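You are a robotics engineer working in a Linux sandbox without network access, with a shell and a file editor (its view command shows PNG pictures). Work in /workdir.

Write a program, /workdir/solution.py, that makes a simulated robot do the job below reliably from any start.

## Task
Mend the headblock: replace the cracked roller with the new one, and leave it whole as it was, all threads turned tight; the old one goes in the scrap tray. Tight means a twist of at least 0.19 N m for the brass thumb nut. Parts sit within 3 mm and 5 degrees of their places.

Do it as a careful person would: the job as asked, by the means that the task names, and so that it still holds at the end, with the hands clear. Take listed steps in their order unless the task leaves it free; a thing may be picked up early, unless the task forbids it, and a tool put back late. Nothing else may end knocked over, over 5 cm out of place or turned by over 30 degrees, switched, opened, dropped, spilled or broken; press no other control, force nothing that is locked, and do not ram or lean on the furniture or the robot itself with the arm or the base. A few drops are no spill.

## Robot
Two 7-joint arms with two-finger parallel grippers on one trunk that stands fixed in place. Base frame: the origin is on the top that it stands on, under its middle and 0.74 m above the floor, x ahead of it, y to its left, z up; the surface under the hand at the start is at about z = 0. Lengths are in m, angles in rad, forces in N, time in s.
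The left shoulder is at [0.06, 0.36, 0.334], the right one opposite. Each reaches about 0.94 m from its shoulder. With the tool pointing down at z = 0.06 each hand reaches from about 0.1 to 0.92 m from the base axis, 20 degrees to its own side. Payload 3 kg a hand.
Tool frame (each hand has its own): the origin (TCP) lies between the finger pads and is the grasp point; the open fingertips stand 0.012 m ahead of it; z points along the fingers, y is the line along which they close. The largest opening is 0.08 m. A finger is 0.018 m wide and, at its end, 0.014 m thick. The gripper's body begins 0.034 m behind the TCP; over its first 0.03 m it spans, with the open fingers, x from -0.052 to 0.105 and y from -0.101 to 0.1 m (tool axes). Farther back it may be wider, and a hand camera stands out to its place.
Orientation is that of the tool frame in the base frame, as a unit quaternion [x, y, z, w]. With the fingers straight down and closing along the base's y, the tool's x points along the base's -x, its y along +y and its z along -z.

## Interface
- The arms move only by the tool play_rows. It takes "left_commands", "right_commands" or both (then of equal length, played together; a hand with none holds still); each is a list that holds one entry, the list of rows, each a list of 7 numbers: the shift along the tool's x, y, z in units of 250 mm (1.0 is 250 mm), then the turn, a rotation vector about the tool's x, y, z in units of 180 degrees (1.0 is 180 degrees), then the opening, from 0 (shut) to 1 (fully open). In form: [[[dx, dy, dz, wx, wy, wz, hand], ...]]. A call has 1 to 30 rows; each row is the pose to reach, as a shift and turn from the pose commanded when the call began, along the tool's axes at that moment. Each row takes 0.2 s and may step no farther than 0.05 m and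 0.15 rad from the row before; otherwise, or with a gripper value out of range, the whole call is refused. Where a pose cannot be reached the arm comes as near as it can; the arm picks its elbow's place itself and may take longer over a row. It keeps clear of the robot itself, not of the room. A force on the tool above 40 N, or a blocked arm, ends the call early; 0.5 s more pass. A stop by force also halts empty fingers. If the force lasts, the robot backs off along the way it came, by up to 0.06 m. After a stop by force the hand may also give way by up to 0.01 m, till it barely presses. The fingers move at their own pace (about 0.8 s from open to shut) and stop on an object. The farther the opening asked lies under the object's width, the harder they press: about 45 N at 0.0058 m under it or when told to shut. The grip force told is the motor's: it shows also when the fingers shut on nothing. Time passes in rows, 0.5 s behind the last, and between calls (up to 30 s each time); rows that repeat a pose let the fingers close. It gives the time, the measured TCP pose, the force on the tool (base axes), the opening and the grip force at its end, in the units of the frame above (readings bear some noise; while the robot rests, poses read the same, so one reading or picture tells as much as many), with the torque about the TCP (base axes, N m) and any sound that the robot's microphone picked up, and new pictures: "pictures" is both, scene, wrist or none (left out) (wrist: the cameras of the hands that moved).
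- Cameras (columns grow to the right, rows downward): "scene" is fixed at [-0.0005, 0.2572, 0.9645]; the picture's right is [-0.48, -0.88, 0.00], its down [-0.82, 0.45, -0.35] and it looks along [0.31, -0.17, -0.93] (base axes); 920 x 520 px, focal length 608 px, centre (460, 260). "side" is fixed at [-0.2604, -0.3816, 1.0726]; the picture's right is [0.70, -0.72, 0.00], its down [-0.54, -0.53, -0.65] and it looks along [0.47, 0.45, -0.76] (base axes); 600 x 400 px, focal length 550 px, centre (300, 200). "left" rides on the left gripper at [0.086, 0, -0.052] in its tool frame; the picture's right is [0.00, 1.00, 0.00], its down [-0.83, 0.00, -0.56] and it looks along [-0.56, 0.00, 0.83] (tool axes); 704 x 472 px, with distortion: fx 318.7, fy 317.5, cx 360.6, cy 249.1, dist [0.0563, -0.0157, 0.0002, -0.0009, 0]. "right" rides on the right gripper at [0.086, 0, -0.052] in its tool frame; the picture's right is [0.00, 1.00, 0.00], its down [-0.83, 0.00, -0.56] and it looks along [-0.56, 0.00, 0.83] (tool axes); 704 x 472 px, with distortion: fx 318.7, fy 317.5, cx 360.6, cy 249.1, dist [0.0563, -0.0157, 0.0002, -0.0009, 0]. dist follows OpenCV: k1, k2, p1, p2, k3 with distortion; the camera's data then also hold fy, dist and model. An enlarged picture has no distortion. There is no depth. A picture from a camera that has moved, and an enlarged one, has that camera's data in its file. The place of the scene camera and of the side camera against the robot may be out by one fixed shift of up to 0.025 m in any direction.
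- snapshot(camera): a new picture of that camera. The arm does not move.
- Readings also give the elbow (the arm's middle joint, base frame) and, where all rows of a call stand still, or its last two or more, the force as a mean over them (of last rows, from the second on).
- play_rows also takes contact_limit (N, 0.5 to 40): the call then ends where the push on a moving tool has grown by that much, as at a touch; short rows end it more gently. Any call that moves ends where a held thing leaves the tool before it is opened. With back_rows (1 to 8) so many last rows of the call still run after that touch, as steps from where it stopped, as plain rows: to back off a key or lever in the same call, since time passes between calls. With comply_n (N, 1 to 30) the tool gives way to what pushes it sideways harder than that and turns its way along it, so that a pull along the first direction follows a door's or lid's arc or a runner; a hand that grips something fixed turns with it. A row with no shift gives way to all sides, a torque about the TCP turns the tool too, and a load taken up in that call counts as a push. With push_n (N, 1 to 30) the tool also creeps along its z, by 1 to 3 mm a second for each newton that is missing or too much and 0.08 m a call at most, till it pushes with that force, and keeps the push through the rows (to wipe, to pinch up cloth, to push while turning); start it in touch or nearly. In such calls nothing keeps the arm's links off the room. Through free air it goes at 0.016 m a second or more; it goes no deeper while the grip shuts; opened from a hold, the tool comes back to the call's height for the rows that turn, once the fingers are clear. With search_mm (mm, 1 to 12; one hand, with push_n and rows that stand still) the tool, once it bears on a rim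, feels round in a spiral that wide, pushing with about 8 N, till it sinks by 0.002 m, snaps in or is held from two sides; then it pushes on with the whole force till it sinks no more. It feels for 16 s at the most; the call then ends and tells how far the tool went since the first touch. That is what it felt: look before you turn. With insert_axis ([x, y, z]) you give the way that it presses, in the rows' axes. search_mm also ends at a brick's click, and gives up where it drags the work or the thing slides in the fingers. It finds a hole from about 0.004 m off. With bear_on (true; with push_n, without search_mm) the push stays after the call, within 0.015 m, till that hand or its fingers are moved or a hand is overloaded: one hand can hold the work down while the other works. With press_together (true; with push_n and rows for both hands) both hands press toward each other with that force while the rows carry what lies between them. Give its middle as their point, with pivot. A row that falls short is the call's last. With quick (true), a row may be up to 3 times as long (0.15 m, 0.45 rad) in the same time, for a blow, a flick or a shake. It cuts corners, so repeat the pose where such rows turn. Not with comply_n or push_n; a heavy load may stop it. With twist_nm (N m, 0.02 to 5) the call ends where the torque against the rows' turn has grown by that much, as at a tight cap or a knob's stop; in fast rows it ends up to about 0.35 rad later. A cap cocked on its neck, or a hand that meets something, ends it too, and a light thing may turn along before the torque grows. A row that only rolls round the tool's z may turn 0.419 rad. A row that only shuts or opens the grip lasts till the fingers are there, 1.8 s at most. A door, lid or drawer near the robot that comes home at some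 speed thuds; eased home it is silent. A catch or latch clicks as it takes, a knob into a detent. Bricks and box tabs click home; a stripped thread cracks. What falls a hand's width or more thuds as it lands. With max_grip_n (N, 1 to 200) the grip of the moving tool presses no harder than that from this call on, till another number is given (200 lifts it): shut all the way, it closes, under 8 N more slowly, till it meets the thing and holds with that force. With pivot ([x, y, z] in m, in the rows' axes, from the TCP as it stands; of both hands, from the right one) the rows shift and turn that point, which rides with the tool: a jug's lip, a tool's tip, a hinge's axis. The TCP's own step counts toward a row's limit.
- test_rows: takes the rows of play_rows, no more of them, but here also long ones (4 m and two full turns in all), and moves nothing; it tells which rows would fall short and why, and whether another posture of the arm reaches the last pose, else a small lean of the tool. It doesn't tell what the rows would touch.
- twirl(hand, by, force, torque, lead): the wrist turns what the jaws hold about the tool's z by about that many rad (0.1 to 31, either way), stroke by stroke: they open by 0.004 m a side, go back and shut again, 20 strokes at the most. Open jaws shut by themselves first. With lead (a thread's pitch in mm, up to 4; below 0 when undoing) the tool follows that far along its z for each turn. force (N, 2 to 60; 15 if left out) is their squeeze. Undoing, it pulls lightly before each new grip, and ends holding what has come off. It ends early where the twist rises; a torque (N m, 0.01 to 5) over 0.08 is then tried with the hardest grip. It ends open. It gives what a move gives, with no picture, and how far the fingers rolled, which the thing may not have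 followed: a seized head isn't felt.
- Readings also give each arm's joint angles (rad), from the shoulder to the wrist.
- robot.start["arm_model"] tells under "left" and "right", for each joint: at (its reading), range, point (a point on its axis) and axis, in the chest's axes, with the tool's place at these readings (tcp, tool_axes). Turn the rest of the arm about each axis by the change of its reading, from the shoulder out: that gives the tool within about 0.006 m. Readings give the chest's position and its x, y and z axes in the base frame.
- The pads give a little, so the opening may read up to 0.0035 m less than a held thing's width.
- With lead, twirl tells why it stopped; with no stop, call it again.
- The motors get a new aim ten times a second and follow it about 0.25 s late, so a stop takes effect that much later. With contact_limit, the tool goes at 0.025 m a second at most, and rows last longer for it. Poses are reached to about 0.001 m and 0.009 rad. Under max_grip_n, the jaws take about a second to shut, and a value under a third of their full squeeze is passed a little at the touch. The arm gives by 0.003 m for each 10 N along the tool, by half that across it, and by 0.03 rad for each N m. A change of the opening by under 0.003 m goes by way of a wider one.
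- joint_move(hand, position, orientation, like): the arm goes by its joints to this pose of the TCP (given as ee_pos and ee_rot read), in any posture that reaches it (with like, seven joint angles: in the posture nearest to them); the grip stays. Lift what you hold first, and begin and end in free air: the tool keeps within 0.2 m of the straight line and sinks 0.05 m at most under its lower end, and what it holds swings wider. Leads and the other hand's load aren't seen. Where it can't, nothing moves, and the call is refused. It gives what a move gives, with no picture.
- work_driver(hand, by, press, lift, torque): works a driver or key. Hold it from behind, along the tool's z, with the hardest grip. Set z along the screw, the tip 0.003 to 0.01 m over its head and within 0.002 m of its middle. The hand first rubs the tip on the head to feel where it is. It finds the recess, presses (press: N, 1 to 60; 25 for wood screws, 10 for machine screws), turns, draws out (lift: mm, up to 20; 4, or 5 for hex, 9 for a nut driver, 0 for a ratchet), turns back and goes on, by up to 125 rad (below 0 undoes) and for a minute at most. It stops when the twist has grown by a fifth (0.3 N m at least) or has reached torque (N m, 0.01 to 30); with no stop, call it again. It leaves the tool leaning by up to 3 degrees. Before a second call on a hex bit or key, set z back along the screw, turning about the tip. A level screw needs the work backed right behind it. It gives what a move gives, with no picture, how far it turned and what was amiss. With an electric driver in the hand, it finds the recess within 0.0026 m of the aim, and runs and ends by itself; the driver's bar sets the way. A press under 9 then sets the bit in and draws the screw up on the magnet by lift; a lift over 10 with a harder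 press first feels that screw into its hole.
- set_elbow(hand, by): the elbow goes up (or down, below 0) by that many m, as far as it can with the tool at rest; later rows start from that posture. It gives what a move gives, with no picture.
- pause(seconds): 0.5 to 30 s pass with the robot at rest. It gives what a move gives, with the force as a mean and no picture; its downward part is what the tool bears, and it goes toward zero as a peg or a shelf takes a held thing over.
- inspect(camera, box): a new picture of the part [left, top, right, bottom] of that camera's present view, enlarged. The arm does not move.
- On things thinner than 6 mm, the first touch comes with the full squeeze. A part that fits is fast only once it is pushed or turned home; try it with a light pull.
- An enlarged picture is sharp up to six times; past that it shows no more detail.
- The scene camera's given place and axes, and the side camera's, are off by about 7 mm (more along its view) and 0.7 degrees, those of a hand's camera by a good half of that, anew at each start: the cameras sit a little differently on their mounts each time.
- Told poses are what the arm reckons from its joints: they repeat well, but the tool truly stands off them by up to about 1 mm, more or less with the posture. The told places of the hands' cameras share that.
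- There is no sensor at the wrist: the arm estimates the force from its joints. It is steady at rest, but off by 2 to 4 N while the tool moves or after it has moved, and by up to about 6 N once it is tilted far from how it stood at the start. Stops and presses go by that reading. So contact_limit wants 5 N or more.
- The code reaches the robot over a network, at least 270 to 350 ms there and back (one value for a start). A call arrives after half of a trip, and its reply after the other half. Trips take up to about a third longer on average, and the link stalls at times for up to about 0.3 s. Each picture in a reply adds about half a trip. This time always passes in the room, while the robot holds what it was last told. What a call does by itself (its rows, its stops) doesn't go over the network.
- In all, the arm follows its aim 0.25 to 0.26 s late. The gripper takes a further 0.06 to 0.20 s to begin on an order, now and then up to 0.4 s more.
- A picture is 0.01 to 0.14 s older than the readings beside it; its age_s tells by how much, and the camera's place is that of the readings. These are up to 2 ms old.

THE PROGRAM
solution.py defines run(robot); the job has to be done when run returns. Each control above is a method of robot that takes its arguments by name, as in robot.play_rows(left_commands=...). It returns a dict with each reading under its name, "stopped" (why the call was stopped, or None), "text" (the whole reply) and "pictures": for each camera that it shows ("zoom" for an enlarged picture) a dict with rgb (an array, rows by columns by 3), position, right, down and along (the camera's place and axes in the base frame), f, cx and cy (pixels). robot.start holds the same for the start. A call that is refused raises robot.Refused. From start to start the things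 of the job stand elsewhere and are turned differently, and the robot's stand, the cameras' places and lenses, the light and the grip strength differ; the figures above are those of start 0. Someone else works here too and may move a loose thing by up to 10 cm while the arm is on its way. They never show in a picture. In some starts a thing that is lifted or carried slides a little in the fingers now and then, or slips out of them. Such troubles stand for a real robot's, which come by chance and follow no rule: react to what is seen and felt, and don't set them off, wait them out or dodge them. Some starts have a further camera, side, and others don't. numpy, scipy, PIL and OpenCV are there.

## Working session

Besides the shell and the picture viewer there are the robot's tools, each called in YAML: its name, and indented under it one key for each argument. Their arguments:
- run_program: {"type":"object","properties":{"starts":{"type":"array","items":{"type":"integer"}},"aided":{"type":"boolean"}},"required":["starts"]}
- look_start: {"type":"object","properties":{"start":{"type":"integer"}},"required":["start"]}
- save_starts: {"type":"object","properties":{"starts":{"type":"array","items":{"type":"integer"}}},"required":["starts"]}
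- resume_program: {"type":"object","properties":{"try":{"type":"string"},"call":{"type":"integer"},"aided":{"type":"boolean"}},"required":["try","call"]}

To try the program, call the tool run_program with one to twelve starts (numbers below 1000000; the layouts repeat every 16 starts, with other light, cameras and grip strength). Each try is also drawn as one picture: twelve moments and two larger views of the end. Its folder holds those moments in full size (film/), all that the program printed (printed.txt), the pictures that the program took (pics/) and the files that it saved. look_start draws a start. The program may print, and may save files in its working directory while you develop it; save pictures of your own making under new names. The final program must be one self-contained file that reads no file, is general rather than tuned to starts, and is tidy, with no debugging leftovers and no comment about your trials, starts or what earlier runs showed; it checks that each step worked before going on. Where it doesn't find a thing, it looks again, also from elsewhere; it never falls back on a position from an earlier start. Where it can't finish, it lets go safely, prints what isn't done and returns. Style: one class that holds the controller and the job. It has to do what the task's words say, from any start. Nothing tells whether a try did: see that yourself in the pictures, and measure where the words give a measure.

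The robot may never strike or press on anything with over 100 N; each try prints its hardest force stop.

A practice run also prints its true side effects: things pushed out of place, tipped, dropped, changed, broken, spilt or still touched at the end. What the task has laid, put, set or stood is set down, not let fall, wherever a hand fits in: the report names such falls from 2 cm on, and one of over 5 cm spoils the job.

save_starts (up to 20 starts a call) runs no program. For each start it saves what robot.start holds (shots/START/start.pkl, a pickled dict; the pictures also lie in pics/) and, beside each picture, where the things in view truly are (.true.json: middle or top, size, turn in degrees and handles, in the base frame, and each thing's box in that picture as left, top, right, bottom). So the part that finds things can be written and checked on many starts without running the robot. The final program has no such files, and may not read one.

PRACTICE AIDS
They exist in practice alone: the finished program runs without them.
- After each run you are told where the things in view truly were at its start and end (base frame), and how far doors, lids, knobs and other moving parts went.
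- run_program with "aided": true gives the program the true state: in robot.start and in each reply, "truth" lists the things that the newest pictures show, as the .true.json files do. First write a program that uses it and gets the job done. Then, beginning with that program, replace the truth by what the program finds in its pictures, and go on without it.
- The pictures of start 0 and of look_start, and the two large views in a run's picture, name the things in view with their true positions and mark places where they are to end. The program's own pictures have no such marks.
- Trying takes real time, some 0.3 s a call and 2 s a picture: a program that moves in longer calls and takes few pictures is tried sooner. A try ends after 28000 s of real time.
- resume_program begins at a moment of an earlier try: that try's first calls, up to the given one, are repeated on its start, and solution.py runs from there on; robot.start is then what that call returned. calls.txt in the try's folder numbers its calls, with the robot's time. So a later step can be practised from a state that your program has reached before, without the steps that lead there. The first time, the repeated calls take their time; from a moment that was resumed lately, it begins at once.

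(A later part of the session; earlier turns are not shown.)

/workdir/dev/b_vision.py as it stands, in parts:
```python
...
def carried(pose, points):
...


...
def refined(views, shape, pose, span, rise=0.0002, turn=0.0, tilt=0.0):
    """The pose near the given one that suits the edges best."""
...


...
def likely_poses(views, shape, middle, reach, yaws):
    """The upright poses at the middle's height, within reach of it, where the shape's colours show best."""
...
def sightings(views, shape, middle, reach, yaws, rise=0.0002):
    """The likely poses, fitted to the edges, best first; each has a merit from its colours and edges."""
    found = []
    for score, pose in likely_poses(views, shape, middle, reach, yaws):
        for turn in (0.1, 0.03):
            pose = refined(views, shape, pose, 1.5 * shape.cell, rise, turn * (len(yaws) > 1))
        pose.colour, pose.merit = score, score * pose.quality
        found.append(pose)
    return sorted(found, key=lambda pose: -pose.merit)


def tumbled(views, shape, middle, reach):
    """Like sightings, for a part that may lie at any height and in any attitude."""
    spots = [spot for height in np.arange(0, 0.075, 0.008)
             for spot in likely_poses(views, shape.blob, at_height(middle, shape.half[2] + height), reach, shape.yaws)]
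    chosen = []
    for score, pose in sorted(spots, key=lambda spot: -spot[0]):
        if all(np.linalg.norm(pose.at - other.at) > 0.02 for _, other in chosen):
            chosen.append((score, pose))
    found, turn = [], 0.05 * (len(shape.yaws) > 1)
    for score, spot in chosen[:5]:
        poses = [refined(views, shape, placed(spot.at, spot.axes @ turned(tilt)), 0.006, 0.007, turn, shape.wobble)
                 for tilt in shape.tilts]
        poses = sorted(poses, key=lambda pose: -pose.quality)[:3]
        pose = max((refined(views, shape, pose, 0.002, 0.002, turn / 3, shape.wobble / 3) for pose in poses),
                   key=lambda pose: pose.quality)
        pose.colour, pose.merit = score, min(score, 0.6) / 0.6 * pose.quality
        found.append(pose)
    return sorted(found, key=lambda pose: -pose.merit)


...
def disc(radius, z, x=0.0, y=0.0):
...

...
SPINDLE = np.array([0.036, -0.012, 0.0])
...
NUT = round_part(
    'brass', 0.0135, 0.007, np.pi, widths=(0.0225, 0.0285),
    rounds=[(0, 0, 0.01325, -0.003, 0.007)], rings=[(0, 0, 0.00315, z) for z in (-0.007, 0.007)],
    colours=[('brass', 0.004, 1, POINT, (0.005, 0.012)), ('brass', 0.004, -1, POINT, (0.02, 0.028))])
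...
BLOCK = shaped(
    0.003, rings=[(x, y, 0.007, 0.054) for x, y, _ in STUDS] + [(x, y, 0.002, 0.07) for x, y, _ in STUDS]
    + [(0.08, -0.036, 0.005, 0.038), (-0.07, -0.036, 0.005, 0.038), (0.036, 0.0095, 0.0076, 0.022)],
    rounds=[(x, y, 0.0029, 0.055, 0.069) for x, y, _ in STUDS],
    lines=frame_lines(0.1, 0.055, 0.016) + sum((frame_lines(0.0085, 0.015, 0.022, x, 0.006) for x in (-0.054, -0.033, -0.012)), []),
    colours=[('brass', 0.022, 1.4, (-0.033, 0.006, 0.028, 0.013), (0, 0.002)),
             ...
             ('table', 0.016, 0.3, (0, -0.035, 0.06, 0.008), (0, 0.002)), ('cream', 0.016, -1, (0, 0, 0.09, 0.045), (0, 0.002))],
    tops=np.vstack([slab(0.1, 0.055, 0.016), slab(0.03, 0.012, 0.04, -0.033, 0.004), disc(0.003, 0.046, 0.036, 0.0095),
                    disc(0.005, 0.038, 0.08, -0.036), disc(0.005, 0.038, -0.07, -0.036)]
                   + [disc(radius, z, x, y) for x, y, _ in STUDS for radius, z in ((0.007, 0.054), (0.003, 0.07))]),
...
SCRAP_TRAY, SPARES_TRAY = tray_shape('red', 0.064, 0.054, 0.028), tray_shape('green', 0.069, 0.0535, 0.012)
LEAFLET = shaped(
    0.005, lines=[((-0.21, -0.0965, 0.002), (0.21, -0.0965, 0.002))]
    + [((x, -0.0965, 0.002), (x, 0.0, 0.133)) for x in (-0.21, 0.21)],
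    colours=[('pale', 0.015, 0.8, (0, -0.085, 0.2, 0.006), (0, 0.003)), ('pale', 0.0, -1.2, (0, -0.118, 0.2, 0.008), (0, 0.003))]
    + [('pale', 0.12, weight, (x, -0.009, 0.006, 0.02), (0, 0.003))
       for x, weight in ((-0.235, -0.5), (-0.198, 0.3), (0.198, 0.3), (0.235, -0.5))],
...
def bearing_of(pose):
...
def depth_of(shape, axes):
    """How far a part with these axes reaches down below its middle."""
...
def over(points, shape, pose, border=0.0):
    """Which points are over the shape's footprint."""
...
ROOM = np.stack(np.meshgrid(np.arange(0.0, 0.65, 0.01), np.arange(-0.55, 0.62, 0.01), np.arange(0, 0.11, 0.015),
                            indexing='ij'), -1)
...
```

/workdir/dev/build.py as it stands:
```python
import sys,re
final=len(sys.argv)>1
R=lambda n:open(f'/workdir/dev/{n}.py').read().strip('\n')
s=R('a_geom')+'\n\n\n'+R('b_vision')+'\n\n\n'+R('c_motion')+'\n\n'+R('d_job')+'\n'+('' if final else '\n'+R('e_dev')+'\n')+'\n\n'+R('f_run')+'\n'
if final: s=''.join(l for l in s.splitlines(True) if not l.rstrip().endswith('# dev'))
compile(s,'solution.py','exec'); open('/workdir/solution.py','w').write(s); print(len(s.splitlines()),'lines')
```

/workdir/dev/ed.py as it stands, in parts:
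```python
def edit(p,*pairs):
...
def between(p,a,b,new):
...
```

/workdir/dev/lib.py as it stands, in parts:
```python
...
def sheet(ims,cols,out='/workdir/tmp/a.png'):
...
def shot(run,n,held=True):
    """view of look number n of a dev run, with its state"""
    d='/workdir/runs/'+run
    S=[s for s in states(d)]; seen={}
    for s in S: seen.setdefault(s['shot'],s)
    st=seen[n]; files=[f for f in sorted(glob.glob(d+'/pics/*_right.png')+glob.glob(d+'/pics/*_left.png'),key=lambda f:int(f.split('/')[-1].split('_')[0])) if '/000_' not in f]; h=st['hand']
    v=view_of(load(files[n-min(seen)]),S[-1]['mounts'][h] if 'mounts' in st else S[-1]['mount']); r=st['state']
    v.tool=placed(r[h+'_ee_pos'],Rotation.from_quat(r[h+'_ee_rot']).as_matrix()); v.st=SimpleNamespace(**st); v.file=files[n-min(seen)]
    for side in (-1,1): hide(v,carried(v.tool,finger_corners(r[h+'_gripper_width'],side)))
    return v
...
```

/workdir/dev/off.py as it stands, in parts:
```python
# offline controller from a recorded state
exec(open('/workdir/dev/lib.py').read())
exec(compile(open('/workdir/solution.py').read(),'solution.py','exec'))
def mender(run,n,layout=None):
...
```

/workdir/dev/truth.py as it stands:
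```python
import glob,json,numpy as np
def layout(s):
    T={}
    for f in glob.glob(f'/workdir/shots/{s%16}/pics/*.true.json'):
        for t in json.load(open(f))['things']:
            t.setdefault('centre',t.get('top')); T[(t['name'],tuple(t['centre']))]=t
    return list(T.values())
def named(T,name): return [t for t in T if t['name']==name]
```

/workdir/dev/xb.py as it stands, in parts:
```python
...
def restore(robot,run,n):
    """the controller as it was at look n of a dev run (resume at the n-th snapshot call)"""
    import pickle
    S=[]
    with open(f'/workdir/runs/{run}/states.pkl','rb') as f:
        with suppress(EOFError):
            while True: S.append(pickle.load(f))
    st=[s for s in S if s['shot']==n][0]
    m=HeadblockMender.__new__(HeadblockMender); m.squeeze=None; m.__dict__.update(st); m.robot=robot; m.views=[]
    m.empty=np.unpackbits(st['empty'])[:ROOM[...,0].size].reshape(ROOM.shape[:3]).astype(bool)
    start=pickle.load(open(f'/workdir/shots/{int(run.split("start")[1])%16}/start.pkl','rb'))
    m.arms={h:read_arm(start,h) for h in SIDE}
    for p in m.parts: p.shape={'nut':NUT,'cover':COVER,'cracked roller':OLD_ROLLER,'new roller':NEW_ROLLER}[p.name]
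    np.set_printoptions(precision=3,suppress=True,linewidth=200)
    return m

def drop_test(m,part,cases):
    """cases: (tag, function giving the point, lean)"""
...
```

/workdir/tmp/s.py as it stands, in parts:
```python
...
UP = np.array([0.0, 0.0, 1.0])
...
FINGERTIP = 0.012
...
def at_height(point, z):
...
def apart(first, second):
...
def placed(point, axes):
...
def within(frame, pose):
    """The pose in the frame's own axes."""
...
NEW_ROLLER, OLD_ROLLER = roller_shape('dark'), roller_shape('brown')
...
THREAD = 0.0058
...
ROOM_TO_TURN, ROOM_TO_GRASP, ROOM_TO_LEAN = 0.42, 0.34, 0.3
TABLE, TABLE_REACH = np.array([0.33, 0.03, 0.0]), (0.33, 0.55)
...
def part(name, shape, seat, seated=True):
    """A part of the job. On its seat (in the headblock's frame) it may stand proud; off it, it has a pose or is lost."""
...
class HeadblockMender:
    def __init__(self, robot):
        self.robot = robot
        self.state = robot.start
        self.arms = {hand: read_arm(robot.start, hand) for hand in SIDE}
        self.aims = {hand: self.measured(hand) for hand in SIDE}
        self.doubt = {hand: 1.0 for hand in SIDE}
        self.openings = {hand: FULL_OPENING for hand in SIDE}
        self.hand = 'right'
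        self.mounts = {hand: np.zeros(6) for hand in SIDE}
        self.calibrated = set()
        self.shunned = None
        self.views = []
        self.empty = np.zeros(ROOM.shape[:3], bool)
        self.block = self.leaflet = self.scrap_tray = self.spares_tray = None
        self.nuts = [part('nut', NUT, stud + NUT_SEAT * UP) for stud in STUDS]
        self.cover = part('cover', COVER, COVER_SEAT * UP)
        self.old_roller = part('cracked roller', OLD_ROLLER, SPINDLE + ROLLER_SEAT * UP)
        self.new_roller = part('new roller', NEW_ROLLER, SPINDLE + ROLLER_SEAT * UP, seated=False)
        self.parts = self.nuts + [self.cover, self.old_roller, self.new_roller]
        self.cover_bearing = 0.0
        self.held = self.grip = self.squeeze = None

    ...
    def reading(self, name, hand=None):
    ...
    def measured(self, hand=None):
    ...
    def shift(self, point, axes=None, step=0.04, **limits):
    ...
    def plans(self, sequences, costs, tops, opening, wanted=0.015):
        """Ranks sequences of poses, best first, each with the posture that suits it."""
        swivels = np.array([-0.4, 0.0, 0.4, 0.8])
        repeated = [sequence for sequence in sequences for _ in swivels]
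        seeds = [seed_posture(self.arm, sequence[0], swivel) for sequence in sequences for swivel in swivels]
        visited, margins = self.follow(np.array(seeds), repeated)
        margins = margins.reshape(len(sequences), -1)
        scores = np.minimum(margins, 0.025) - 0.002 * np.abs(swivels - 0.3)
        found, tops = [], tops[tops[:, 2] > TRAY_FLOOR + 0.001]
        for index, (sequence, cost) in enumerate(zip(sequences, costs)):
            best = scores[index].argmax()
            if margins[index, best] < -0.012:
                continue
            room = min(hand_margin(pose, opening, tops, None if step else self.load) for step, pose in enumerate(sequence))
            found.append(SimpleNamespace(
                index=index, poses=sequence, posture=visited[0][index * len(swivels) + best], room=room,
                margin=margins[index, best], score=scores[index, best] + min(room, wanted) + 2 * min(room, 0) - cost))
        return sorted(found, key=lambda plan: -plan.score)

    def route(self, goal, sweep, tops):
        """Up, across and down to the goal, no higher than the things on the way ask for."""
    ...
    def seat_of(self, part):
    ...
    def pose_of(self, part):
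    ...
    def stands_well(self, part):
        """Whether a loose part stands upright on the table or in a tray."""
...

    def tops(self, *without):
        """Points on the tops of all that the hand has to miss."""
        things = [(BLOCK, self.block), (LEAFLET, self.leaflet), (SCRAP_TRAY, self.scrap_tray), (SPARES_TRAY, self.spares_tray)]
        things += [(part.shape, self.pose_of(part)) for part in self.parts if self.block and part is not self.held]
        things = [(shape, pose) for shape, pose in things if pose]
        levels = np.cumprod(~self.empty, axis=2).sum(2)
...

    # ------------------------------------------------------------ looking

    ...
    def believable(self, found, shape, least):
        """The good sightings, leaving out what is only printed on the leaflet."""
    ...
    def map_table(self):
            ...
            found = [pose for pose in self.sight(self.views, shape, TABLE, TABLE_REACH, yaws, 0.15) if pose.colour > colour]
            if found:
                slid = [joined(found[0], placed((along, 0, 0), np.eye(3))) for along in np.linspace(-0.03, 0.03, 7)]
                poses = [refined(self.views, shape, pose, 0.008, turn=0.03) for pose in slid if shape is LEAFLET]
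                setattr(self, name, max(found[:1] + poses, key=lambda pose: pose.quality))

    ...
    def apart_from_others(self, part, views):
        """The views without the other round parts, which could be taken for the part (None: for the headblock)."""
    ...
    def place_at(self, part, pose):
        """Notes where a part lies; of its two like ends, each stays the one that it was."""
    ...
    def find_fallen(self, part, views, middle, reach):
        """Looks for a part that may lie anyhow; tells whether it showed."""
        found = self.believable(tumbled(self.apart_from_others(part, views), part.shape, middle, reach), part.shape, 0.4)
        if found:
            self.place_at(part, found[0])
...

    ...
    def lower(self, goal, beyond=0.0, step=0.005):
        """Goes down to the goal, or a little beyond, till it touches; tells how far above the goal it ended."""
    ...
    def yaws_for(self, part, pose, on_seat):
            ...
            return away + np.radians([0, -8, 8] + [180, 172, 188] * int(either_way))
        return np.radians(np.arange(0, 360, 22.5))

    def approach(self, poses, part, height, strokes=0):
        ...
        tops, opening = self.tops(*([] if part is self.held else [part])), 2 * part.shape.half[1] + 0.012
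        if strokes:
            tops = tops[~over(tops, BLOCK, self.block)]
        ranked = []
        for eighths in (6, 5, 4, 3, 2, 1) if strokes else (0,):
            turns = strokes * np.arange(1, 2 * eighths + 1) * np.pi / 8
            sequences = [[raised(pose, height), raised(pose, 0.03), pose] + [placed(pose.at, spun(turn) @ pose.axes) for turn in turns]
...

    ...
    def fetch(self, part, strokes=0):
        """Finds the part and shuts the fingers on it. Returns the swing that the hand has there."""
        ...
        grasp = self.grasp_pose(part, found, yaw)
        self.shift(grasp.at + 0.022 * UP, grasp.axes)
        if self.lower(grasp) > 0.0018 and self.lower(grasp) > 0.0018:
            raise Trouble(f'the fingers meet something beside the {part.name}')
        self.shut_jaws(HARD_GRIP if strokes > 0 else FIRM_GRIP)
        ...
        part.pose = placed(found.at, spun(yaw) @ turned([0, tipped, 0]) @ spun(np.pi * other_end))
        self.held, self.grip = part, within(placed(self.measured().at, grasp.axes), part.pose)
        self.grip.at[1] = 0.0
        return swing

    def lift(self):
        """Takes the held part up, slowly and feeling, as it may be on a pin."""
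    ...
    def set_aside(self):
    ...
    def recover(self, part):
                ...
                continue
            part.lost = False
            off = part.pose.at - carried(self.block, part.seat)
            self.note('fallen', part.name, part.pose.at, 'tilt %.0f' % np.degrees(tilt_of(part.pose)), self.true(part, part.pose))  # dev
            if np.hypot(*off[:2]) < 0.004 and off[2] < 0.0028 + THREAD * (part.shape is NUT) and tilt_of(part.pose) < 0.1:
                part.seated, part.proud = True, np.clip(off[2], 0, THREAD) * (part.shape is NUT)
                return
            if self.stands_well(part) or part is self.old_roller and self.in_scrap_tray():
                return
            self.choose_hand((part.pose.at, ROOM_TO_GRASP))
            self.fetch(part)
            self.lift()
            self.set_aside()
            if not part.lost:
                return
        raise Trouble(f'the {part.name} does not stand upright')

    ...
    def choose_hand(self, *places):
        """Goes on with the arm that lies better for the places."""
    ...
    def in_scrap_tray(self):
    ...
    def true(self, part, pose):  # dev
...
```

View /workdir/tmp/a.png

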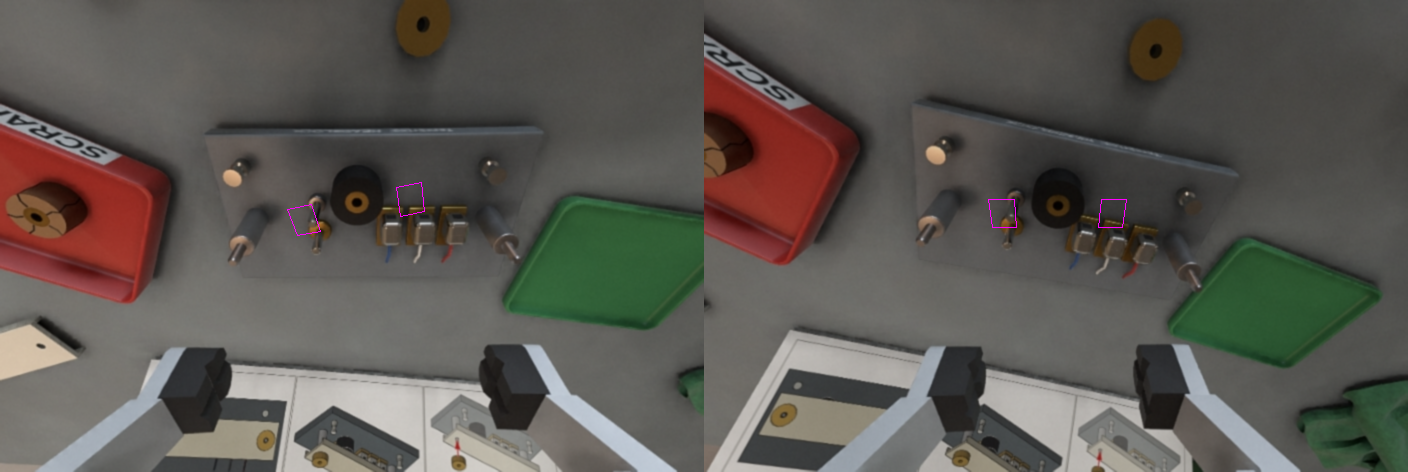

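```bash
cd /workdir && cat > tmp/ed1.py <<'E'
import sys; sys.path.insert(0,'dev'); from ed import *
edit('b_vision',
("disc(0.003, 0.046, 0.036, 0.0095),\n","disc(0.003, 0.046, 0.036, 0.0095),\n                    disc(0.003, 0.049, *SPINDLE[:2]), "),
("                    disc(0.003, 0.049, *SPINDLE[:2]),                     disc(0.005","                    disc(0.003, 0.049, *SPINDLE[:2]), disc(0.005"),
("""        poses = sorted(poses, key=lambda pose: -pose.quality)[:3]
        pose = max((refined(views, shape, pose, 0.002, 0.002, turn / 3, shape.wobble / 3) for pose in poses),
                   key=lambda pose: pose.quality)
""","""        for keep, span, share in ((6, 0.004, 0.7), (2, 0.002, 0.3)):
            poses = [refined(views, shape, pose, span, span, share * turn, share * shape.wobble)
                     for pose in sorted(poses, key=lambda pose: -pose.quality)[:keep]]
        pose = max(poses, key=lambda pose: pose.quality)
"""),
('''def tumbled(views, shape, middle, reach):
    """Like sightings, for a part that may lie at any height and in any attitude."""
    spots = [spot for height in np.arange(0, 0.075, 0.008)
             for spot in likely_poses(views, shape.blob, at_height(middle, shape.half[2] + height), reach, shape.yaws)]
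    chosen = []
    for score, pose in sorted(spots, key=lambda spot: -spot[0]):
        if all(np.linalg.norm(pose.at - other.at) > 0.02 for _, other in chosen):
''','''def is_borne(shape, pose, tops, slack):
    """Whether a part could rest at the pose: not sunk in the table, and not above all that is under it."""
    bottom = pose.at[2] - depth_of(shape, pose.axes)
    return -slack < bottom < tops[over(tops, shape, pose, slack), 2].max(initial=0) + slack


def tumbled(views, shape, middle, reach, tops):
    """Like sightings, for a part that may lie in any attitude, on the table or on the tops."""
    spots = [spot for height in np.arange(0, 0.075, 0.008)
             for spot in likely_poses(views, shape.blob, at_height(middle, shape.half[2] + height), reach, shape.yaws)]
    chosen = []
    for score, pose in sorted(spots, key=lambda spot: -spot[0]):
        if is_borne(shape, pose, tops, 0.018) and all(np.linalg.norm(pose.at - other.at) > 0.02 for _, other in chosen):
'''),
("""        found.append(pose)
    return sorted(found, key=lambda pose: -pose.merit)


# ---------------------------------------------------------------- the things""",
"""        found.append(pose)
    return sorted((pose for pose in found if is_borne(shape, pose, tops, 0.008)), key=lambda pose: -pose.merit)


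# ---------------------------------------------------------------- the things"""))
edit('c_motion',
("        self.views = []\n","        self.views = []\n        self.bumps = np.zeros((0, 3))\n"),
("            found.append(SimpleNamespace(\n                index=index","            found.append(SimpleNamespace(\n                index=index"),
("        return sorted(found, key=lambda plan: -plan.score)\n\n    def route","        return sorted((plan for plan in found if plan.room > -0.012), key=lambda plan: -plan.score)\n\n    def route"))
between('d_job','    def tops(self, *without):','    # ------------------------------------------------------------ looking','''    def things(self):
        """The shapes and poses of the things that are known to stand on the table."""
        things = [(BLOCK, self.block), (LEAFLET, self.leaflet), (SCRAP_TRAY, self.scrap_tray), (SPARES_TRAY, self.spares_tray)]
        things += [(part.shape, self.pose_of(part)) for part in self.parts if self.block and part is not self.held]
        return [(shape, pose) for shape, pose in things if pose]

    def known_tops(self, *without):
        skipped = [self.pose_of(part).at for part in without if self.pose_of(part)]
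        return np.vstack([self.bumps] + [carried(pose, shape.tops) for shape, pose in self.things()
                                         if not any(np.array_equal(pose.at, at) for at in skipped)])

    def tops(self, *without):
        """Points on the tops of all that the hand has to miss: the known things, and what was not seen to be empty."""
        levels = np.cumprod(~self.empty, axis=2).sum(2)
        others = (ROOM[:, :, 0] + 0.015 * levels[..., None] * UP)[levels > 0]
        for shape, pose in self.things():
            others = others[~over(others, shape, pose, 0.02)]
        return np.vstack([others, self.known_tops(*without)])

''')
edit('d_job',
("        found = self.believable(tumbled(self.apart_from_others(part, views), part.shape, middle, reach), part.shape, 0.4)\n",
 "        found = tumbled(self.apart_from_others(part, views), part.shape, middle, reach, self.known_tops(part))\n        found = self.believable(found, part.shape, 0.4)\n"),
("        return np.radians(np.arange(0, 360, 22.5))","        return bearing_of(self.block) + np.radians(np.arange(0, 360, 22.5))"),
("""        if strokes:
            tops = tops[~over(tops, BLOCK, self.block)]
""","""        if strokes:
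            tops = tops[~over(tops, BLOCK, self.block)]
        if part.seated or part is self.held:
            tops = tops[apart(tops, self.seat_of(part).at) > 0.008]
"""),
("""        self.shift(grasp.at + 0.022 * UP, grasp.axes)
        if self.lower(grasp) > 0.0018 and self.lower(grasp) > 0.0018:
            raise Trouble""","""        self.shift(grasp.at + 0.033 * UP, grasp.axes)
        if self.lower(grasp) > 0.0018 and self.lower(grasp) > 0.0018:
            tips = [(0, side * (self.reading('gripper_width') / 2 + 0.007), FINGERTIP) for side in (-1, 1)]
            self.bumps = np.vstack([self.bumps, carried(self.measured(), tips)])
            raise Trouble"""),
("""        self.held, self.grip = part, within(placed(self.measured().at, grasp.axes), part.pose)
""","""        self.held, self.grip = part, within(placed(self.measured().at, grasp.axes), part.pose)
        self.bumps = self.bumps[:0]
"""),
("""            part.lost = False
            off = part.pose.at""","""            off = part.pose.at"""),
("""                part.seated, part.proud = True, np.clip(off[2], 0, THREAD) * (part.shape is NUT)
                return
            if self.stands_well(part) or part is self.old_roller and self.in_scrap_tray():
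                return
            self.choose_hand((part.pose.at, ROOM_TO_GRASP))
            self.fetch(part)
            self.lift()
            self.set_aside()
            if not part.lost:
                return
""","""                part.seated, part.proud = True, np.clip(off[2], 0, THREAD) * (part.shape is NUT)
            if part.seated or self.stands_well(part) or part is self.old_roller and self.in_scrap_tray():
                part.lost = False
            else:
                self.choose_hand((part.pose.at, ROOM_TO_GRASP))
                self.fetch(part)
                self.lift()
                self.set_aside()
            if not part.lost:
                return
"""))
E
python3 tmp/ed1.py && python3 dev/build.py && python3 dev/undef.py; grep -n "SPINDLE\[:2\]" -B1 -A1 dev/b_vision.py; cat dev/ed.py
```

```text
1707 lines
undefined set()
no attr {'__dict__'}
unused methods {'mend', '__init__'}
unused {'run'}
414-    tops=np.vstack([slab(0.1, 0.055, 0.016), slab(0.03, 0.012, 0.04, -0.033, 0.004), disc(0.003, 0.046, 0.036, 0.0095),
415:                    disc(0.003, 0.049, *SPINDLE[:2]), disc(0.005, 0.038, 0.08, -0.036), disc(0.005, 0.038, -0.07, -0.036)]
416-                   + [disc(radius, z, x, y) for x, y, _ in STUDS for radius, z in ((0.007, 0.054), (0.003, 0.07))]),
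def edit(p,*pairs):
    p='/workdir/dev/'+p+'.py'; s=open(p).read()
    for a,b in pairs:
        assert s.count(a)==1,(a,s.count(a)); s=s.replace(a,b)
    open(p,'w').write(s)
def between(p,a,b,new):
    p='/workdir/dev/'+p+'.py'; s=open(p).read()
    assert s.count(a)==1,(a,s.count(a)); i=s.index(a); j=s.index(b,i+1)
    open(p,'w').write(s[:i]+new+s[j:])
```

```bash
cd /workdir && python3 - <<'E'
import sys; sys.path.insert(0,'dev'); from ed import *
edit('c_motion',("if plan.room > -0.012)","if plan.room > -0.02)"))
E
python3 dev/build.py; cat > tmp/t1.py <<'E'
exec(open('dev/off.py').read())
run='033_start124'
HeadblockMender.bumps=np.zeros((0,3))
for n,wide in ((37,0),(46,0),(58,0),(64,0),(73,0),(76,1),(83,1),(87,1),(91,1),(97,0),(106,0),(115,0)):
    m=mender(run,n); V=[shot(run,k) for k in (n-2,n-1,n)]
    t=time.time(); m.state=V[-1].st.state
    mid,reach=(TABLE,TABLE_REACH) if wide else (m.new_roller.pose.at,0.15)
    ok=m.find_fallen(m.new_roller,V,mid,reach)
    print(n,ok,m.true(m.new_roller,m.new_roller.pose),'%.1fs'%(time.time()-t))
E
python3 tmp/t1.py | cut -c1-260
```

```text
1707 lines
sight ['NEW_ROLLER'] | [0.3688 0.2508 0.0099] c0.73 q0.95 t1 | [0.4743 0.3815 0.083 ] c0.36 q0.41 t44 | [0.4938 0.3863 0.0254] c0.30 q0.48 t70 | [0.2298 0.3903 0.035 ] c0.43 q0.34 t38 | [0.4784 0.3604 0.0594] c0.35 q0.29 t87
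37 True true off [-1.2  1.8 -0.1] 3.1s
sight ['NEW_ROLLER'] | [0.2423 0.1574 0.0504] c0.73 q0.89 t0 | [0.2423 0.1574 0.0504] c0.62 q0.89 t0 | [0.2397 0.1516 0.0286] c0.72 q0.38 t90
46 True true off [-0.7  1.4  0.4] 3.1s
sight ['NEW_ROLLER'] | [0.2263 0.0703 0.0332] c0.97 q0.87 t92 | [0.2263 0.07   0.0332] c0.95 q0.83 t91 | [0.2369 0.0698 0.057 ] c0.76 q0.53 t92 | [0.3749 0.2229 0.0153] c0.21 q0.21 t38
58 True true off [-0.7  2.3  0.2] 3.4s
sight ['NEW_ROLLER'] | [-0.0038 -0.0226  0.0221] c0.62 q0.43 t43 | [0.1462 0.0614 0.0094] c0.62 q0.42 t0 | [-0.0148 -0.0185  0.0118] c0.48 q0.33 t42 | [0.047  0.0447 0.0134] c0.32 q0.26 t70
64 True true off [-150.8  -81.6   12.1] 4.2s
sight ['NEW_ROLLER'] | [0.3019 0.0648 0.0326] c0.96 q0.95 t89 | [0.3018 0.0671 0.028 ] c0.88 q0.36 t87
73 True true off [-1.1  2.8 -0.4] 4.0s
sight ['NEW_ROLLER'] | [0.3022 0.0645 0.0328] c0.97 q0.78 t89 | [0.3025 0.0675 0.0253] c0.87 q0.42 t85 | [0.3002 0.0666 0.0367] c0.72 q0.40 t77 | [0.5692 0.2559 0.0532] c0.75 q0.25 t48
76 True true off [-0.8  2.5 -0.2] 3.8s
sight ['NEW_ROLLER'] | [0.3017 0.0647 0.0332] c0.94 q0.82 t91 | [0.3019 0.067  0.0308] c0.97 q0.71 t83 | [0.4663 0.2157 0.075 ] c0.82 q0.48 t54 | [0.4852 0.2307 0.0435] c0.79 q0.42 t53 | [0.4752 0.2181 0.0695] c0.80 q0.33 t112
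83 True true off [-1.3  2.7  0.2] 2.6s
sight ['NEW_ROLLER'] | [0.3022 0.0652 0.0317] c0.96 q0.70 t93 | [0.3021 0.0644 0.0328] c0.93 q0.52 t89 | [0.4662 0.2176 0.0794] c0.81 q0.45 t53 | [0.48   0.2272 0.0676] c0.80 q0.42 t57 | [0.4864 0.2364 0.0411] c0.79 q0.28 t106
87 True true off [-0.8  3.2 -1.3] 2.7s
sight ['NEW_ROLLER'] | [0.302  0.067  0.0308] c0.97 q0.69 t83 | [0.3026 0.0653 0.0307] c0.92 q0.48 t91 | [0.466  0.2166 0.075 ] c0.82 q0.47 t54 | [0.482  0.2286 0.049 ] c0.80 q0.44 t126 | [0.4698 0.2207 0.0675] c0.81 q0.43 t54
91 True true off [-1.   5.  -2.2] 2.7s
sight ['NEW_ROLLER'] | [0.2368 0.0208 0.0165] c0.67 q0.69 t44 | [0.2426 0.0147 0.0229] c0.63 q0.63 t44 | [0.2736 0.0041 0.025 ] c0.55 q0.62 t42 | [ 0.2409 -0.0099  0.0321] c0.59 q0.45 t41
97 True true off [-134.2  157.8    6.5] 3.4s
sight ['NEW_ROLLER'] | [0.1553 0.0909 0.0093] c0.79 q0.98 t0
106 True true off [-1.7  1.9 -0.7] 3.4s
sight ['NEW_ROLLER'] | [0.2297 0.1123 0.0278] c0.72 q0.94 t0 | [0.2297 0.1123 0.0278] c0.63 q0.94 t0 | [0.2342 0.1108 0.0632] c0.53 q0.46 t60 | [0.091  0.2619 0.0249] c0.16 q0.31 t39 | [0.3763 0.2526 0.0183] c0.18 q0.27 t38
115 True true off [-1.3  1.3 -0.2] 3.9s
```

```bash
cd /workdir && sed -n '95,113p;195,213p' runs/033*/log.txt | cut -c1-150
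```

```text
554.0 plan 5 margin 0.052 room 0.001 [0.2263 0.0701 0.0374] yaw 94
561.8 look 59 [0.2266 0.0699 0.1573]
563.5 look 60 [0.226  0.0705 0.0781]
563.5 fetch new roller q 0.94 [0.2263 0.0702 0.0327] [-0.0176  0.1454 -0.2482] true off [-0.7  2.2 -0.3]
567.0 lower gap -0.4 off [0.1 0.1] [-1.4 -0.1  0.8]
568.7 shut 38 0.0309 38.2 [-2.  -0.6  1.4]
570.8 plan 18 margin 0.025 room -0.003 [0.1415 0.0526 0.0258] yaw 60
575.5 look 61 [0.1419 0.0522 0.0615]
575.5 grip new roller q 0.74 [ 2.3275  0.614   0.2141 -0.0003  0.9749  0.0905] w 0.0309 true off [-1.1  1.3 -1.3]
579.5 stop stopped in row 7 (right hand): the force on the tool changed by as much as was asked; the commanded pose now lies on the row's line, as far
579.5 lower gap 1.4 off [0.5 0.3] [-1.3  0.   1.5]
582.5 plan 0 margin 0.036 room 0.104 [0.1406 0.0503 0.16  ] yaw 60
585.3 look 62 [0.1406 0.0506 0.1599]
585.3 plan 0 margin 0.031 room 0.115 [0.1406 0.0503 0.16  ] yaw 140
589.1 look 63 [0.1411 0.0503 0.1601]
589.1 plan 0 margin 0.035 room 0.118 [0.1406 0.0503 0.16  ] yaw -20
594.4 look 64 [0.1408 0.0504 0.1603]
594.4 sight ['NEW_ROLLER'] | [0.1465 0.0613 0.0099] c0.67 q0.96 t0 | [0.0213 0.0263 0.0852] c0.71 q0.65 t65 | [0.0064 0.0354 0.0656] c0.68 q0.61 t65 |
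594.4 fallen new roller [0.1465 0.0613 0.0099] tilt 0 true off [-0.5  2.3 -0.1]
765.9 plan 5 margin 0.120 room 0.001 [0.3016 0.065  0.0367] yaw 79
775.0 look 92 [0.3019 0.0651 0.1567]
776.8 look 93 [0.3014 0.0655 0.0768]
776.8 fetch new roller q 0.95 [0.3021 0.0643 0.0328] [ 0.498  -0.7297  0.5968] true off [-0.9  2.3 -0.2]
780.2 lower gap -0.4 off [-0.   0.3] [-2.   0.5  0.1]
781.9 shut 38 0.0309 38.0 [-1.9  0.2 -0.2]
784.0 plan 90 margin 0.111 room 0.003 [ 0.3627 -0.1316  0.0255] yaw -30
790.5 look 94 [ 0.3626 -0.1311  0.0609]
790.5 grip new roller q 1.00 [ 2.7091  0.1069  0.4255  0.001   0.5493 -0.1657] w 0.0309 true off [-1.   1.7 -0.5]
794.7 stop stopped in row 7 (right hand): the force on the tool changed by as much as was asked; the commanded pose now lies on the row's line, as far
794.7 lower gap -1.1 off [0.6 0.9] [-0.3 -0.1  1.2]
797.6 plan 0 margin 0.050 room 0.079 [ 0.3606 -0.1291  0.16  ] yaw -30
800.5 look 95 [ 0.3602 -0.129   0.1602]
800.5 plan 0 margin 0.050 room 0.079 [ 0.3606 -0.1291  0.16  ] yaw 50
804.3 look 96 [ 0.3601 -0.1291  0.1594]
804.3 plan 9 margin 0.040 room 0.099 [ 0.3606 -0.1291  0.16  ] yaw -125
811.0 look 97 [ 0.3604 -0.1293  0.1597]
811.0 sight ['NEW_ROLLER'] | [ 0.3709 -0.1354  0.0098] c0.69 q0.97 t0 | [0.2405 0.0212 0.0164] c0.51 q0.54 t43 | [0.2717 0.0177 0.0131] c0.47 q0.39 t4
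811.0 fallen new roller [ 0.3709 -0.1354  0.0098] tilt 0 true off [-0.1  1.6 -0.2]
```

```bash
cd /workdir && cat > tmp/t1.py <<'E'
exec(open('dev/off.py').read())
run='033_start124'
HeadblockMender.bumps=np.zeros((0,3))
ims=[]
for n in (64,97):
    m=mender(run,n); V=[shot(run,k) for k in (n-2,n-1,n)]; m.state=V[-1].st.state
    V=m.apart_from_others(m.new_roller,V)
    shape=NEW_ROLLER; mid=m.new_roller.pose.at
    spots = [spot for height in np.arange(0, 0.075, 0.008) for spot in likely_poses(V, shape.blob, at_height(mid, shape.half[2] + height), 0.15, shape.yaws)]
    for s,p in sorted(spots,key=lambda s:-s[0])[:14]: print(n,'%.2f'%s,p.at)
    ims+=[cv2.resize((v.rgb*(0.6+0.4*v.clear[...,None]))[...,::-1].astype(np.uint8),None,fx=.6,fy=.6) for v in V]
sheet(ims,3)
E
python3 tmp/t1.py | cut -c1-260
```

```text
64 0.75 [ 0.0426 -0.0177  0.066 ]
64 0.75 [ 0.0486 -0.0157  0.074 ]
64 0.74 [ 0.0566 -0.0157  0.082 ]
64 0.72 [ 0.0326 -0.0217  0.058 ]
64 0.71 [ 0.0246 -0.0217  0.05  ]
64 0.69 [ 0.0166 -0.0237  0.042 ]
64 0.66 [0.0566 0.0143 0.082 ]
64 0.65 [ 0.0086 -0.0237  0.034 ]
64 0.65 [0.0506 0.0123 0.074 ]
64 0.65 [0.1486 0.0583 0.034 ]
64 0.65 [0.0206 0.0283 0.082 ]
64 0.63 [0.1506 0.0543 0.042 ]
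64 0.62 [0.1546 0.0643 0.018 ]
64 0.62 [0.0466 0.0103 0.066 ]
97 0.67 [0.2386 0.0209 0.01  ]
97 0.65 [0.2406 0.0129 0.018 ]
97 0.64 [ 0.4146 -0.2771  0.074 ]
97 0.63 [0.2446 0.0049 0.026 ]
97 0.62 [ 0.4146 -0.2791  0.066 ]
97 0.61 [ 0.2446 -0.0051  0.034 ]
97 0.59 [ 0.2466 -0.0131  0.042 ]
97 0.59 [ 0.3646 -0.1391  0.042 ]
97 0.59 [ 0.4106 -0.2711  0.082 ]
97 0.58 [ 0.3686 -0.1371  0.034 ]
97 0.57 [ 0.2506 -0.0211  0.05  ]
97 0.56 [ 0.3786 -0.1331  0.018 ]
97 0.56 [ 0.3726 -0.1371  0.026 ]
97 0.55 [ 0.3826 -0.1331  0.01  ]
```

View /workdir/tmp/a.png

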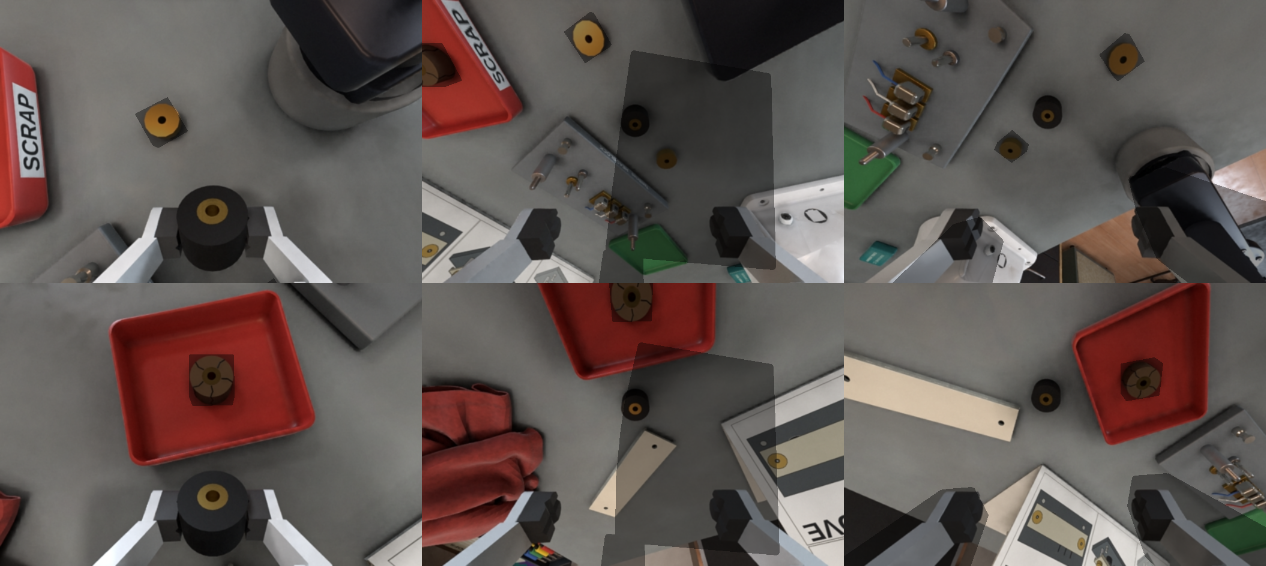

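```bash
cd /workdir && python3 - <<'E'
s=open('dev/lib.py').read()
s=s.replace("files[n-min(seen)]","files[n-max(seen)-1]")
open('dev/lib.py','w').write(s)
E
ls runs/033*/pics | head -5; cat > tmp/t1.py <<'E'
exec(open('dev/off.py').read())
run='033_start124'
HeadblockMender.bumps=np.zeros((0,3))
for n,wide in ((37,0),(46,0),(58,0),(64,0),(73,0),(76,1),(83,1),(87,1),(91,1),(97,0),(106,0),(115,0)):
    m=mender(run,n); V=[shot(run,k) for k in (n-2,n-1,n)]
    t=time.time(); m.state=V[-1].st.state
    mid,reach=(TABLE,TABLE_REACH) if wide else (m.new_roller.pose.at,0.15)
    ok=m.find_fallen(m.new_roller,V,mid,reach)
    print(n,ok,m.true(m.new_roller,m.new_roller.pose),'%.1fs'%(time.time()-t))
E
python3 tmp/t1.py | cut -c1-200
```

```text
185_right.json
185_right.png
188_right.json
188_right.png
190_right.json
sight ['NEW_ROLLER'] | [0.3689 0.2507 0.0101] c0.71 q0.94 t0 | [0.4844 0.1519 0.0481] c0.26 q0.66 t39 | [0.4724 0.1472 0.0543] c0.24 q0.48 t39 | [0.4985 0.1533 0.0291] c0.20 q0.48 t40
37 True true off [-1.1  1.7  0.1] 4.0s
sight ['NEW_ROLLER'] | [0.2423 0.1573 0.0501] c0.70 q0.85 t0 | [0.2429 0.1514 0.0213] c0.75 q0.29 t90 | [0.2402 0.1516 0.0614] c0.56 q0.30 t89
46 True true off [-0.7  1.3  0.1] 3.7s
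sight ['NEW_ROLLER'] | [0.2263 0.0701 0.0329] c0.94 q0.90 t90 | [0.2212 0.0691 0.0254] c0.81 q0.36 t87 | [0.2318 0.0662 0.0498] c0.57 q0.19 t31
58 True true off [-0.7  2.1 -0.1] 6.0s
sight ['NEW_ROLLER'] | [0.1465 0.0613 0.0099] c0.67 q0.96 t0 | [-0.0161  0.0379  0.0224] c0.34 q0.31 t78 | [ 0.0688 -0.0935  0.0139] c0.30 q0.12 t43
64 True true off [-0.5  2.3 -0.1] 3.9s
sight ['NEW_ROLLER'] | [0.3015 0.0643 0.0334] c0.96 q0.50 t90 | [0.2649 0.054  0.0826] c0.25 q0.26 t55
73 True true off [-1.5  2.3  0.4] 5.4s
sight ['NEW_ROLLER'] | [0.3018 0.0656 0.0308] c0.96 q0.64 t89 | [0.3015 0.0668 0.0195] c0.92 q0.59 t84 | [ 0.6227 -0.4806  0.0139] c0.78 q0.53 t61 | [0.6349 0.1851 0.0782] c0.68 q0.47 t99
76 True true off [-1.2  3.6 -2.2] 3.4s
sight ['NEW_ROLLER'] | [0.3017 0.0663 0.0318] c0.96 q0.70 t85 | [0.3025 0.067  0.0294] c0.91 q0.44 t30 | [ 0.6227 -0.48    0.0157] c0.82 q0.34 t59
83 True true off [-1.3  4.3 -1.2] 3.1s
sight ['NEW_ROLLER'] | [ 0.6209 -0.4789  0.0165] c0.80 q0.78 t61 | [0.302  0.0665 0.0301] c0.95 q0.69 t86 | [0.3017 0.0656 0.0374] c0.80 q0.43 t85 | [0.3001 0.0702 0.0131] c0.91 q0.41 t73 | [ 0.6266 -
87 True true off [ 317.9 -540.9  -16.5] 3.2s
sight ['NEW_ROLLER'] | [0.3015 0.0649 0.0332] c0.93 q0.91 t91 | [0.3018 0.0662 0.0314] c0.96 q0.72 t86 | [0.6248 0.1888 0.0823] c0.72 q0.45 t32 | [ 0.6375 -0.4814  0.0109] c0.80 q0.36 t61
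91 True true off [-1.5  2.9  0.2] 3.3s
sight ['NEW_ROLLER'] | [ 0.3709 -0.1354  0.0098] c0.69 q0.97 t0 | [0.2446 0.0215 0.017 ] c0.51 q0.54 t43 | [ 0.3277 -0.2771  0.0122] c0.43 q0.30 t52 | [0.2734 0.0169 0.0137] c0.47 q0.23 t43
97 True true off [-0.1  1.6 -0.2] 4.1s
sight ['NEW_ROLLER'] | [0.1555 0.0909 0.0096] c0.70 q0.96 t0 | [0.1568 0.091  0.0322] c0.51 q0.29 t72 | [0.2478 0.1633 0.0151] c0.18 q0.47 t110 | [0.034  0.0431 0.0132] c0.29 q0.18 t121
106 True true off [-1.5  1.9 -0.4] 3.9s
sight ['NEW_ROLLER'] | [0.2299 0.1124 0.0281] c0.70 q0.93 t1 | [0.2299 0.1124 0.0281] c0.59 q0.93 t1 | [0.2343 0.0966 0.059 ] c0.29 q0.24 t60 | [0.2429 0.1895 0.0157] c0.19 q0.27 t67
115 True true off [-1.1  1.4  0.1] 5.7s
```

```bash
cd /workdir && python3 - <<'E'
import sys; sys.path.insert(0,'dev'); from ed import *
edit('d_job',("""        if found:
            self.place_at(part, found[0])
            if part.shape.rounds""","""        if found:
            last = part.pose.at if part.pose else middle
            self.place_at(part, max(found, key=lambda pose: pose.merit - 0.4 * apart(pose.at, last)))
            if part.shape.rounds"""))
s=open('dev/xb.py').read()
s=s.replace("m.squeeze=None;","m.squeeze=None; m.bumps=np.zeros((0,3));")
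open('dev/xb.py','w').write(s)
E
cat > dev/x2.py <<'E'
def run(robot):
    m=restore(robot,'031_start124',36); p=m.cover
    B=lambda *x: (lambda: carried(m.block,np.array(x)))
    drop_test(m,p,[('near',B(0.002,0.004,0.09),0.0,0),('off',B(0.015,-0.012,0.1),0.1,0),('skew',B(0.0,0.0,0.11),0.6,0),
        ('cross',B(0.0,0.02,0.11),1.4,0),('half',B(0.07,0.0,0.11),0.3,0),('side',B(0.0,-0.05,0.1),0.0,0),
        ('rim',lambda:carried(m.scrap_tray,np.array([0.064,0,0.08])),None,0)])
E
dev/xp
```

```text
(no output)
```

resume_program:
  try: "031_start124"
  call: 173
  aided: true

```text
start 124: the program ran to its end; ended at 679 s after 177 calls; force stops 2, the hardest at 40 N; side effects: none; picture: runs/034_start124/film.png
truly, at the start (base frame, m): headblock middle [0.25, 0.123, 0.035], turned -80.0 degrees; new roller middle [0.367, 0.246, 0.01], turned -110.0 degrees; head cover middle [0.25, 0.123, 0.053], turned -80.0 degrees; brass thumb nut middle [0.237, 0.2, 0.065], turned -80.0 degrees; brass thumb nut middle [0.263, 0.046, 0.065], turned -80.0 degrees; cracked roller middle [0.244, 0.085, 0.034], turned -80.0 degrees; scrap tray top [0.282, -0.089, 0.004], turned -108.0 degrees; headblock leaflet middle [0.542, 0.154, 0.133], turned -88.0 degrees; green tile block middle [0.56, 0.46, 0.048], turned 89.0 degrees; green tour shirt middle [0.343, 0.591, 0.032], its own corners (two of the hem, then the upper outer ends) [[0.264, 0.587, 0.001], [0.336, 0.595, 0.001], [0.392, 0.493, 0.001], [0.288, 0.668, 0.001]], the middle of its top edge [0.427, 0.569, 0.005], 20% lying open; step four key middle [0.569, 0.789, 0.123], slid to -0.0 (shut 0.0, open 0.003); step five key middle [0.611, 0.789, 0.123], slid to -0.0 (shut 0.0, open 0.003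); green spares tray middle [0.272, 0.324, 0.006], turned -90.0 degrees; scrap tray middle [0.282, -0.089, 0.014], turned -108.0 degrees; step six key middle [0.653, 0.789, 0.123], slid to -0.0 (shut 0.0, open 0.003); step seven key middle [0.695, 0.789, 0.123], slid to -0.0 (shut 0.0, open 0.003)
truly, at the end (base frame, m): headblock middle [0.249, 0.124, 0.035], turned -80.0 degrees; new roller middle [0.244, 0.086, 0.034], turned -134.0 degrees; head cover middle [0.335, 0.127, 0.006], turned -83.0 degrees; brass thumb nut middle [0.141, 0.129, 0.007], turned -112.0 degrees; brass thumb nut middle [0.141, -0.031, 0.007], turned 113.0 degrees; cracked roller middle [0.284, -0.088, 0.014], turned -86.0 degrees; scrap tray top [0.282, -0.089, 0.004], turned -108.0 degrees; headblock leaflet middle [0.542, 0.154, 0.133], turned -88.0 degrees; green spares tray middle [0.272, 0.324, 0.006], turned -90.0 degrees; scrap tray middle [0.282, -0.089, 0.014], turned -108.0 degrees; green tile block middle [0.56, 0.46, 0.048], turned 89.0 degrees
truly, parts that move: step four key slides from 0 (shut) to 3 (open) mm: -0 at the start, -0 to -0 on the way, -0 at the end; step five key slides from 0 (shut) to 3 (open) mm: -0 at the start, -0 to -0 on the way, -0 at the end; step six key slides from 0 (shut) to 3 (open) mm: -0 at the start, -0 to -0 on the way, -0 at the end; step seven key slides from 0 (shut) to 3 (open) mm: -0 at the start, -0 to -0 on the way, -0 at the end
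near OK 31+34 s [0.3343 0.1257 0.0054] true off [-0.7 -1.3 -0.6]
carry: the fingers meet something beside the cover.
carry: the fingers meet something beside the cover.
carry: the fingers meet something beside the cover.
carry: the fingers meet something beside the cover.
carry: the fingers meet something beside the cover.
carry: the fingers meet something beside the cover.
carry: the fingers meet something beside the cover.
carry: the fingers meet something beside the cover.
```

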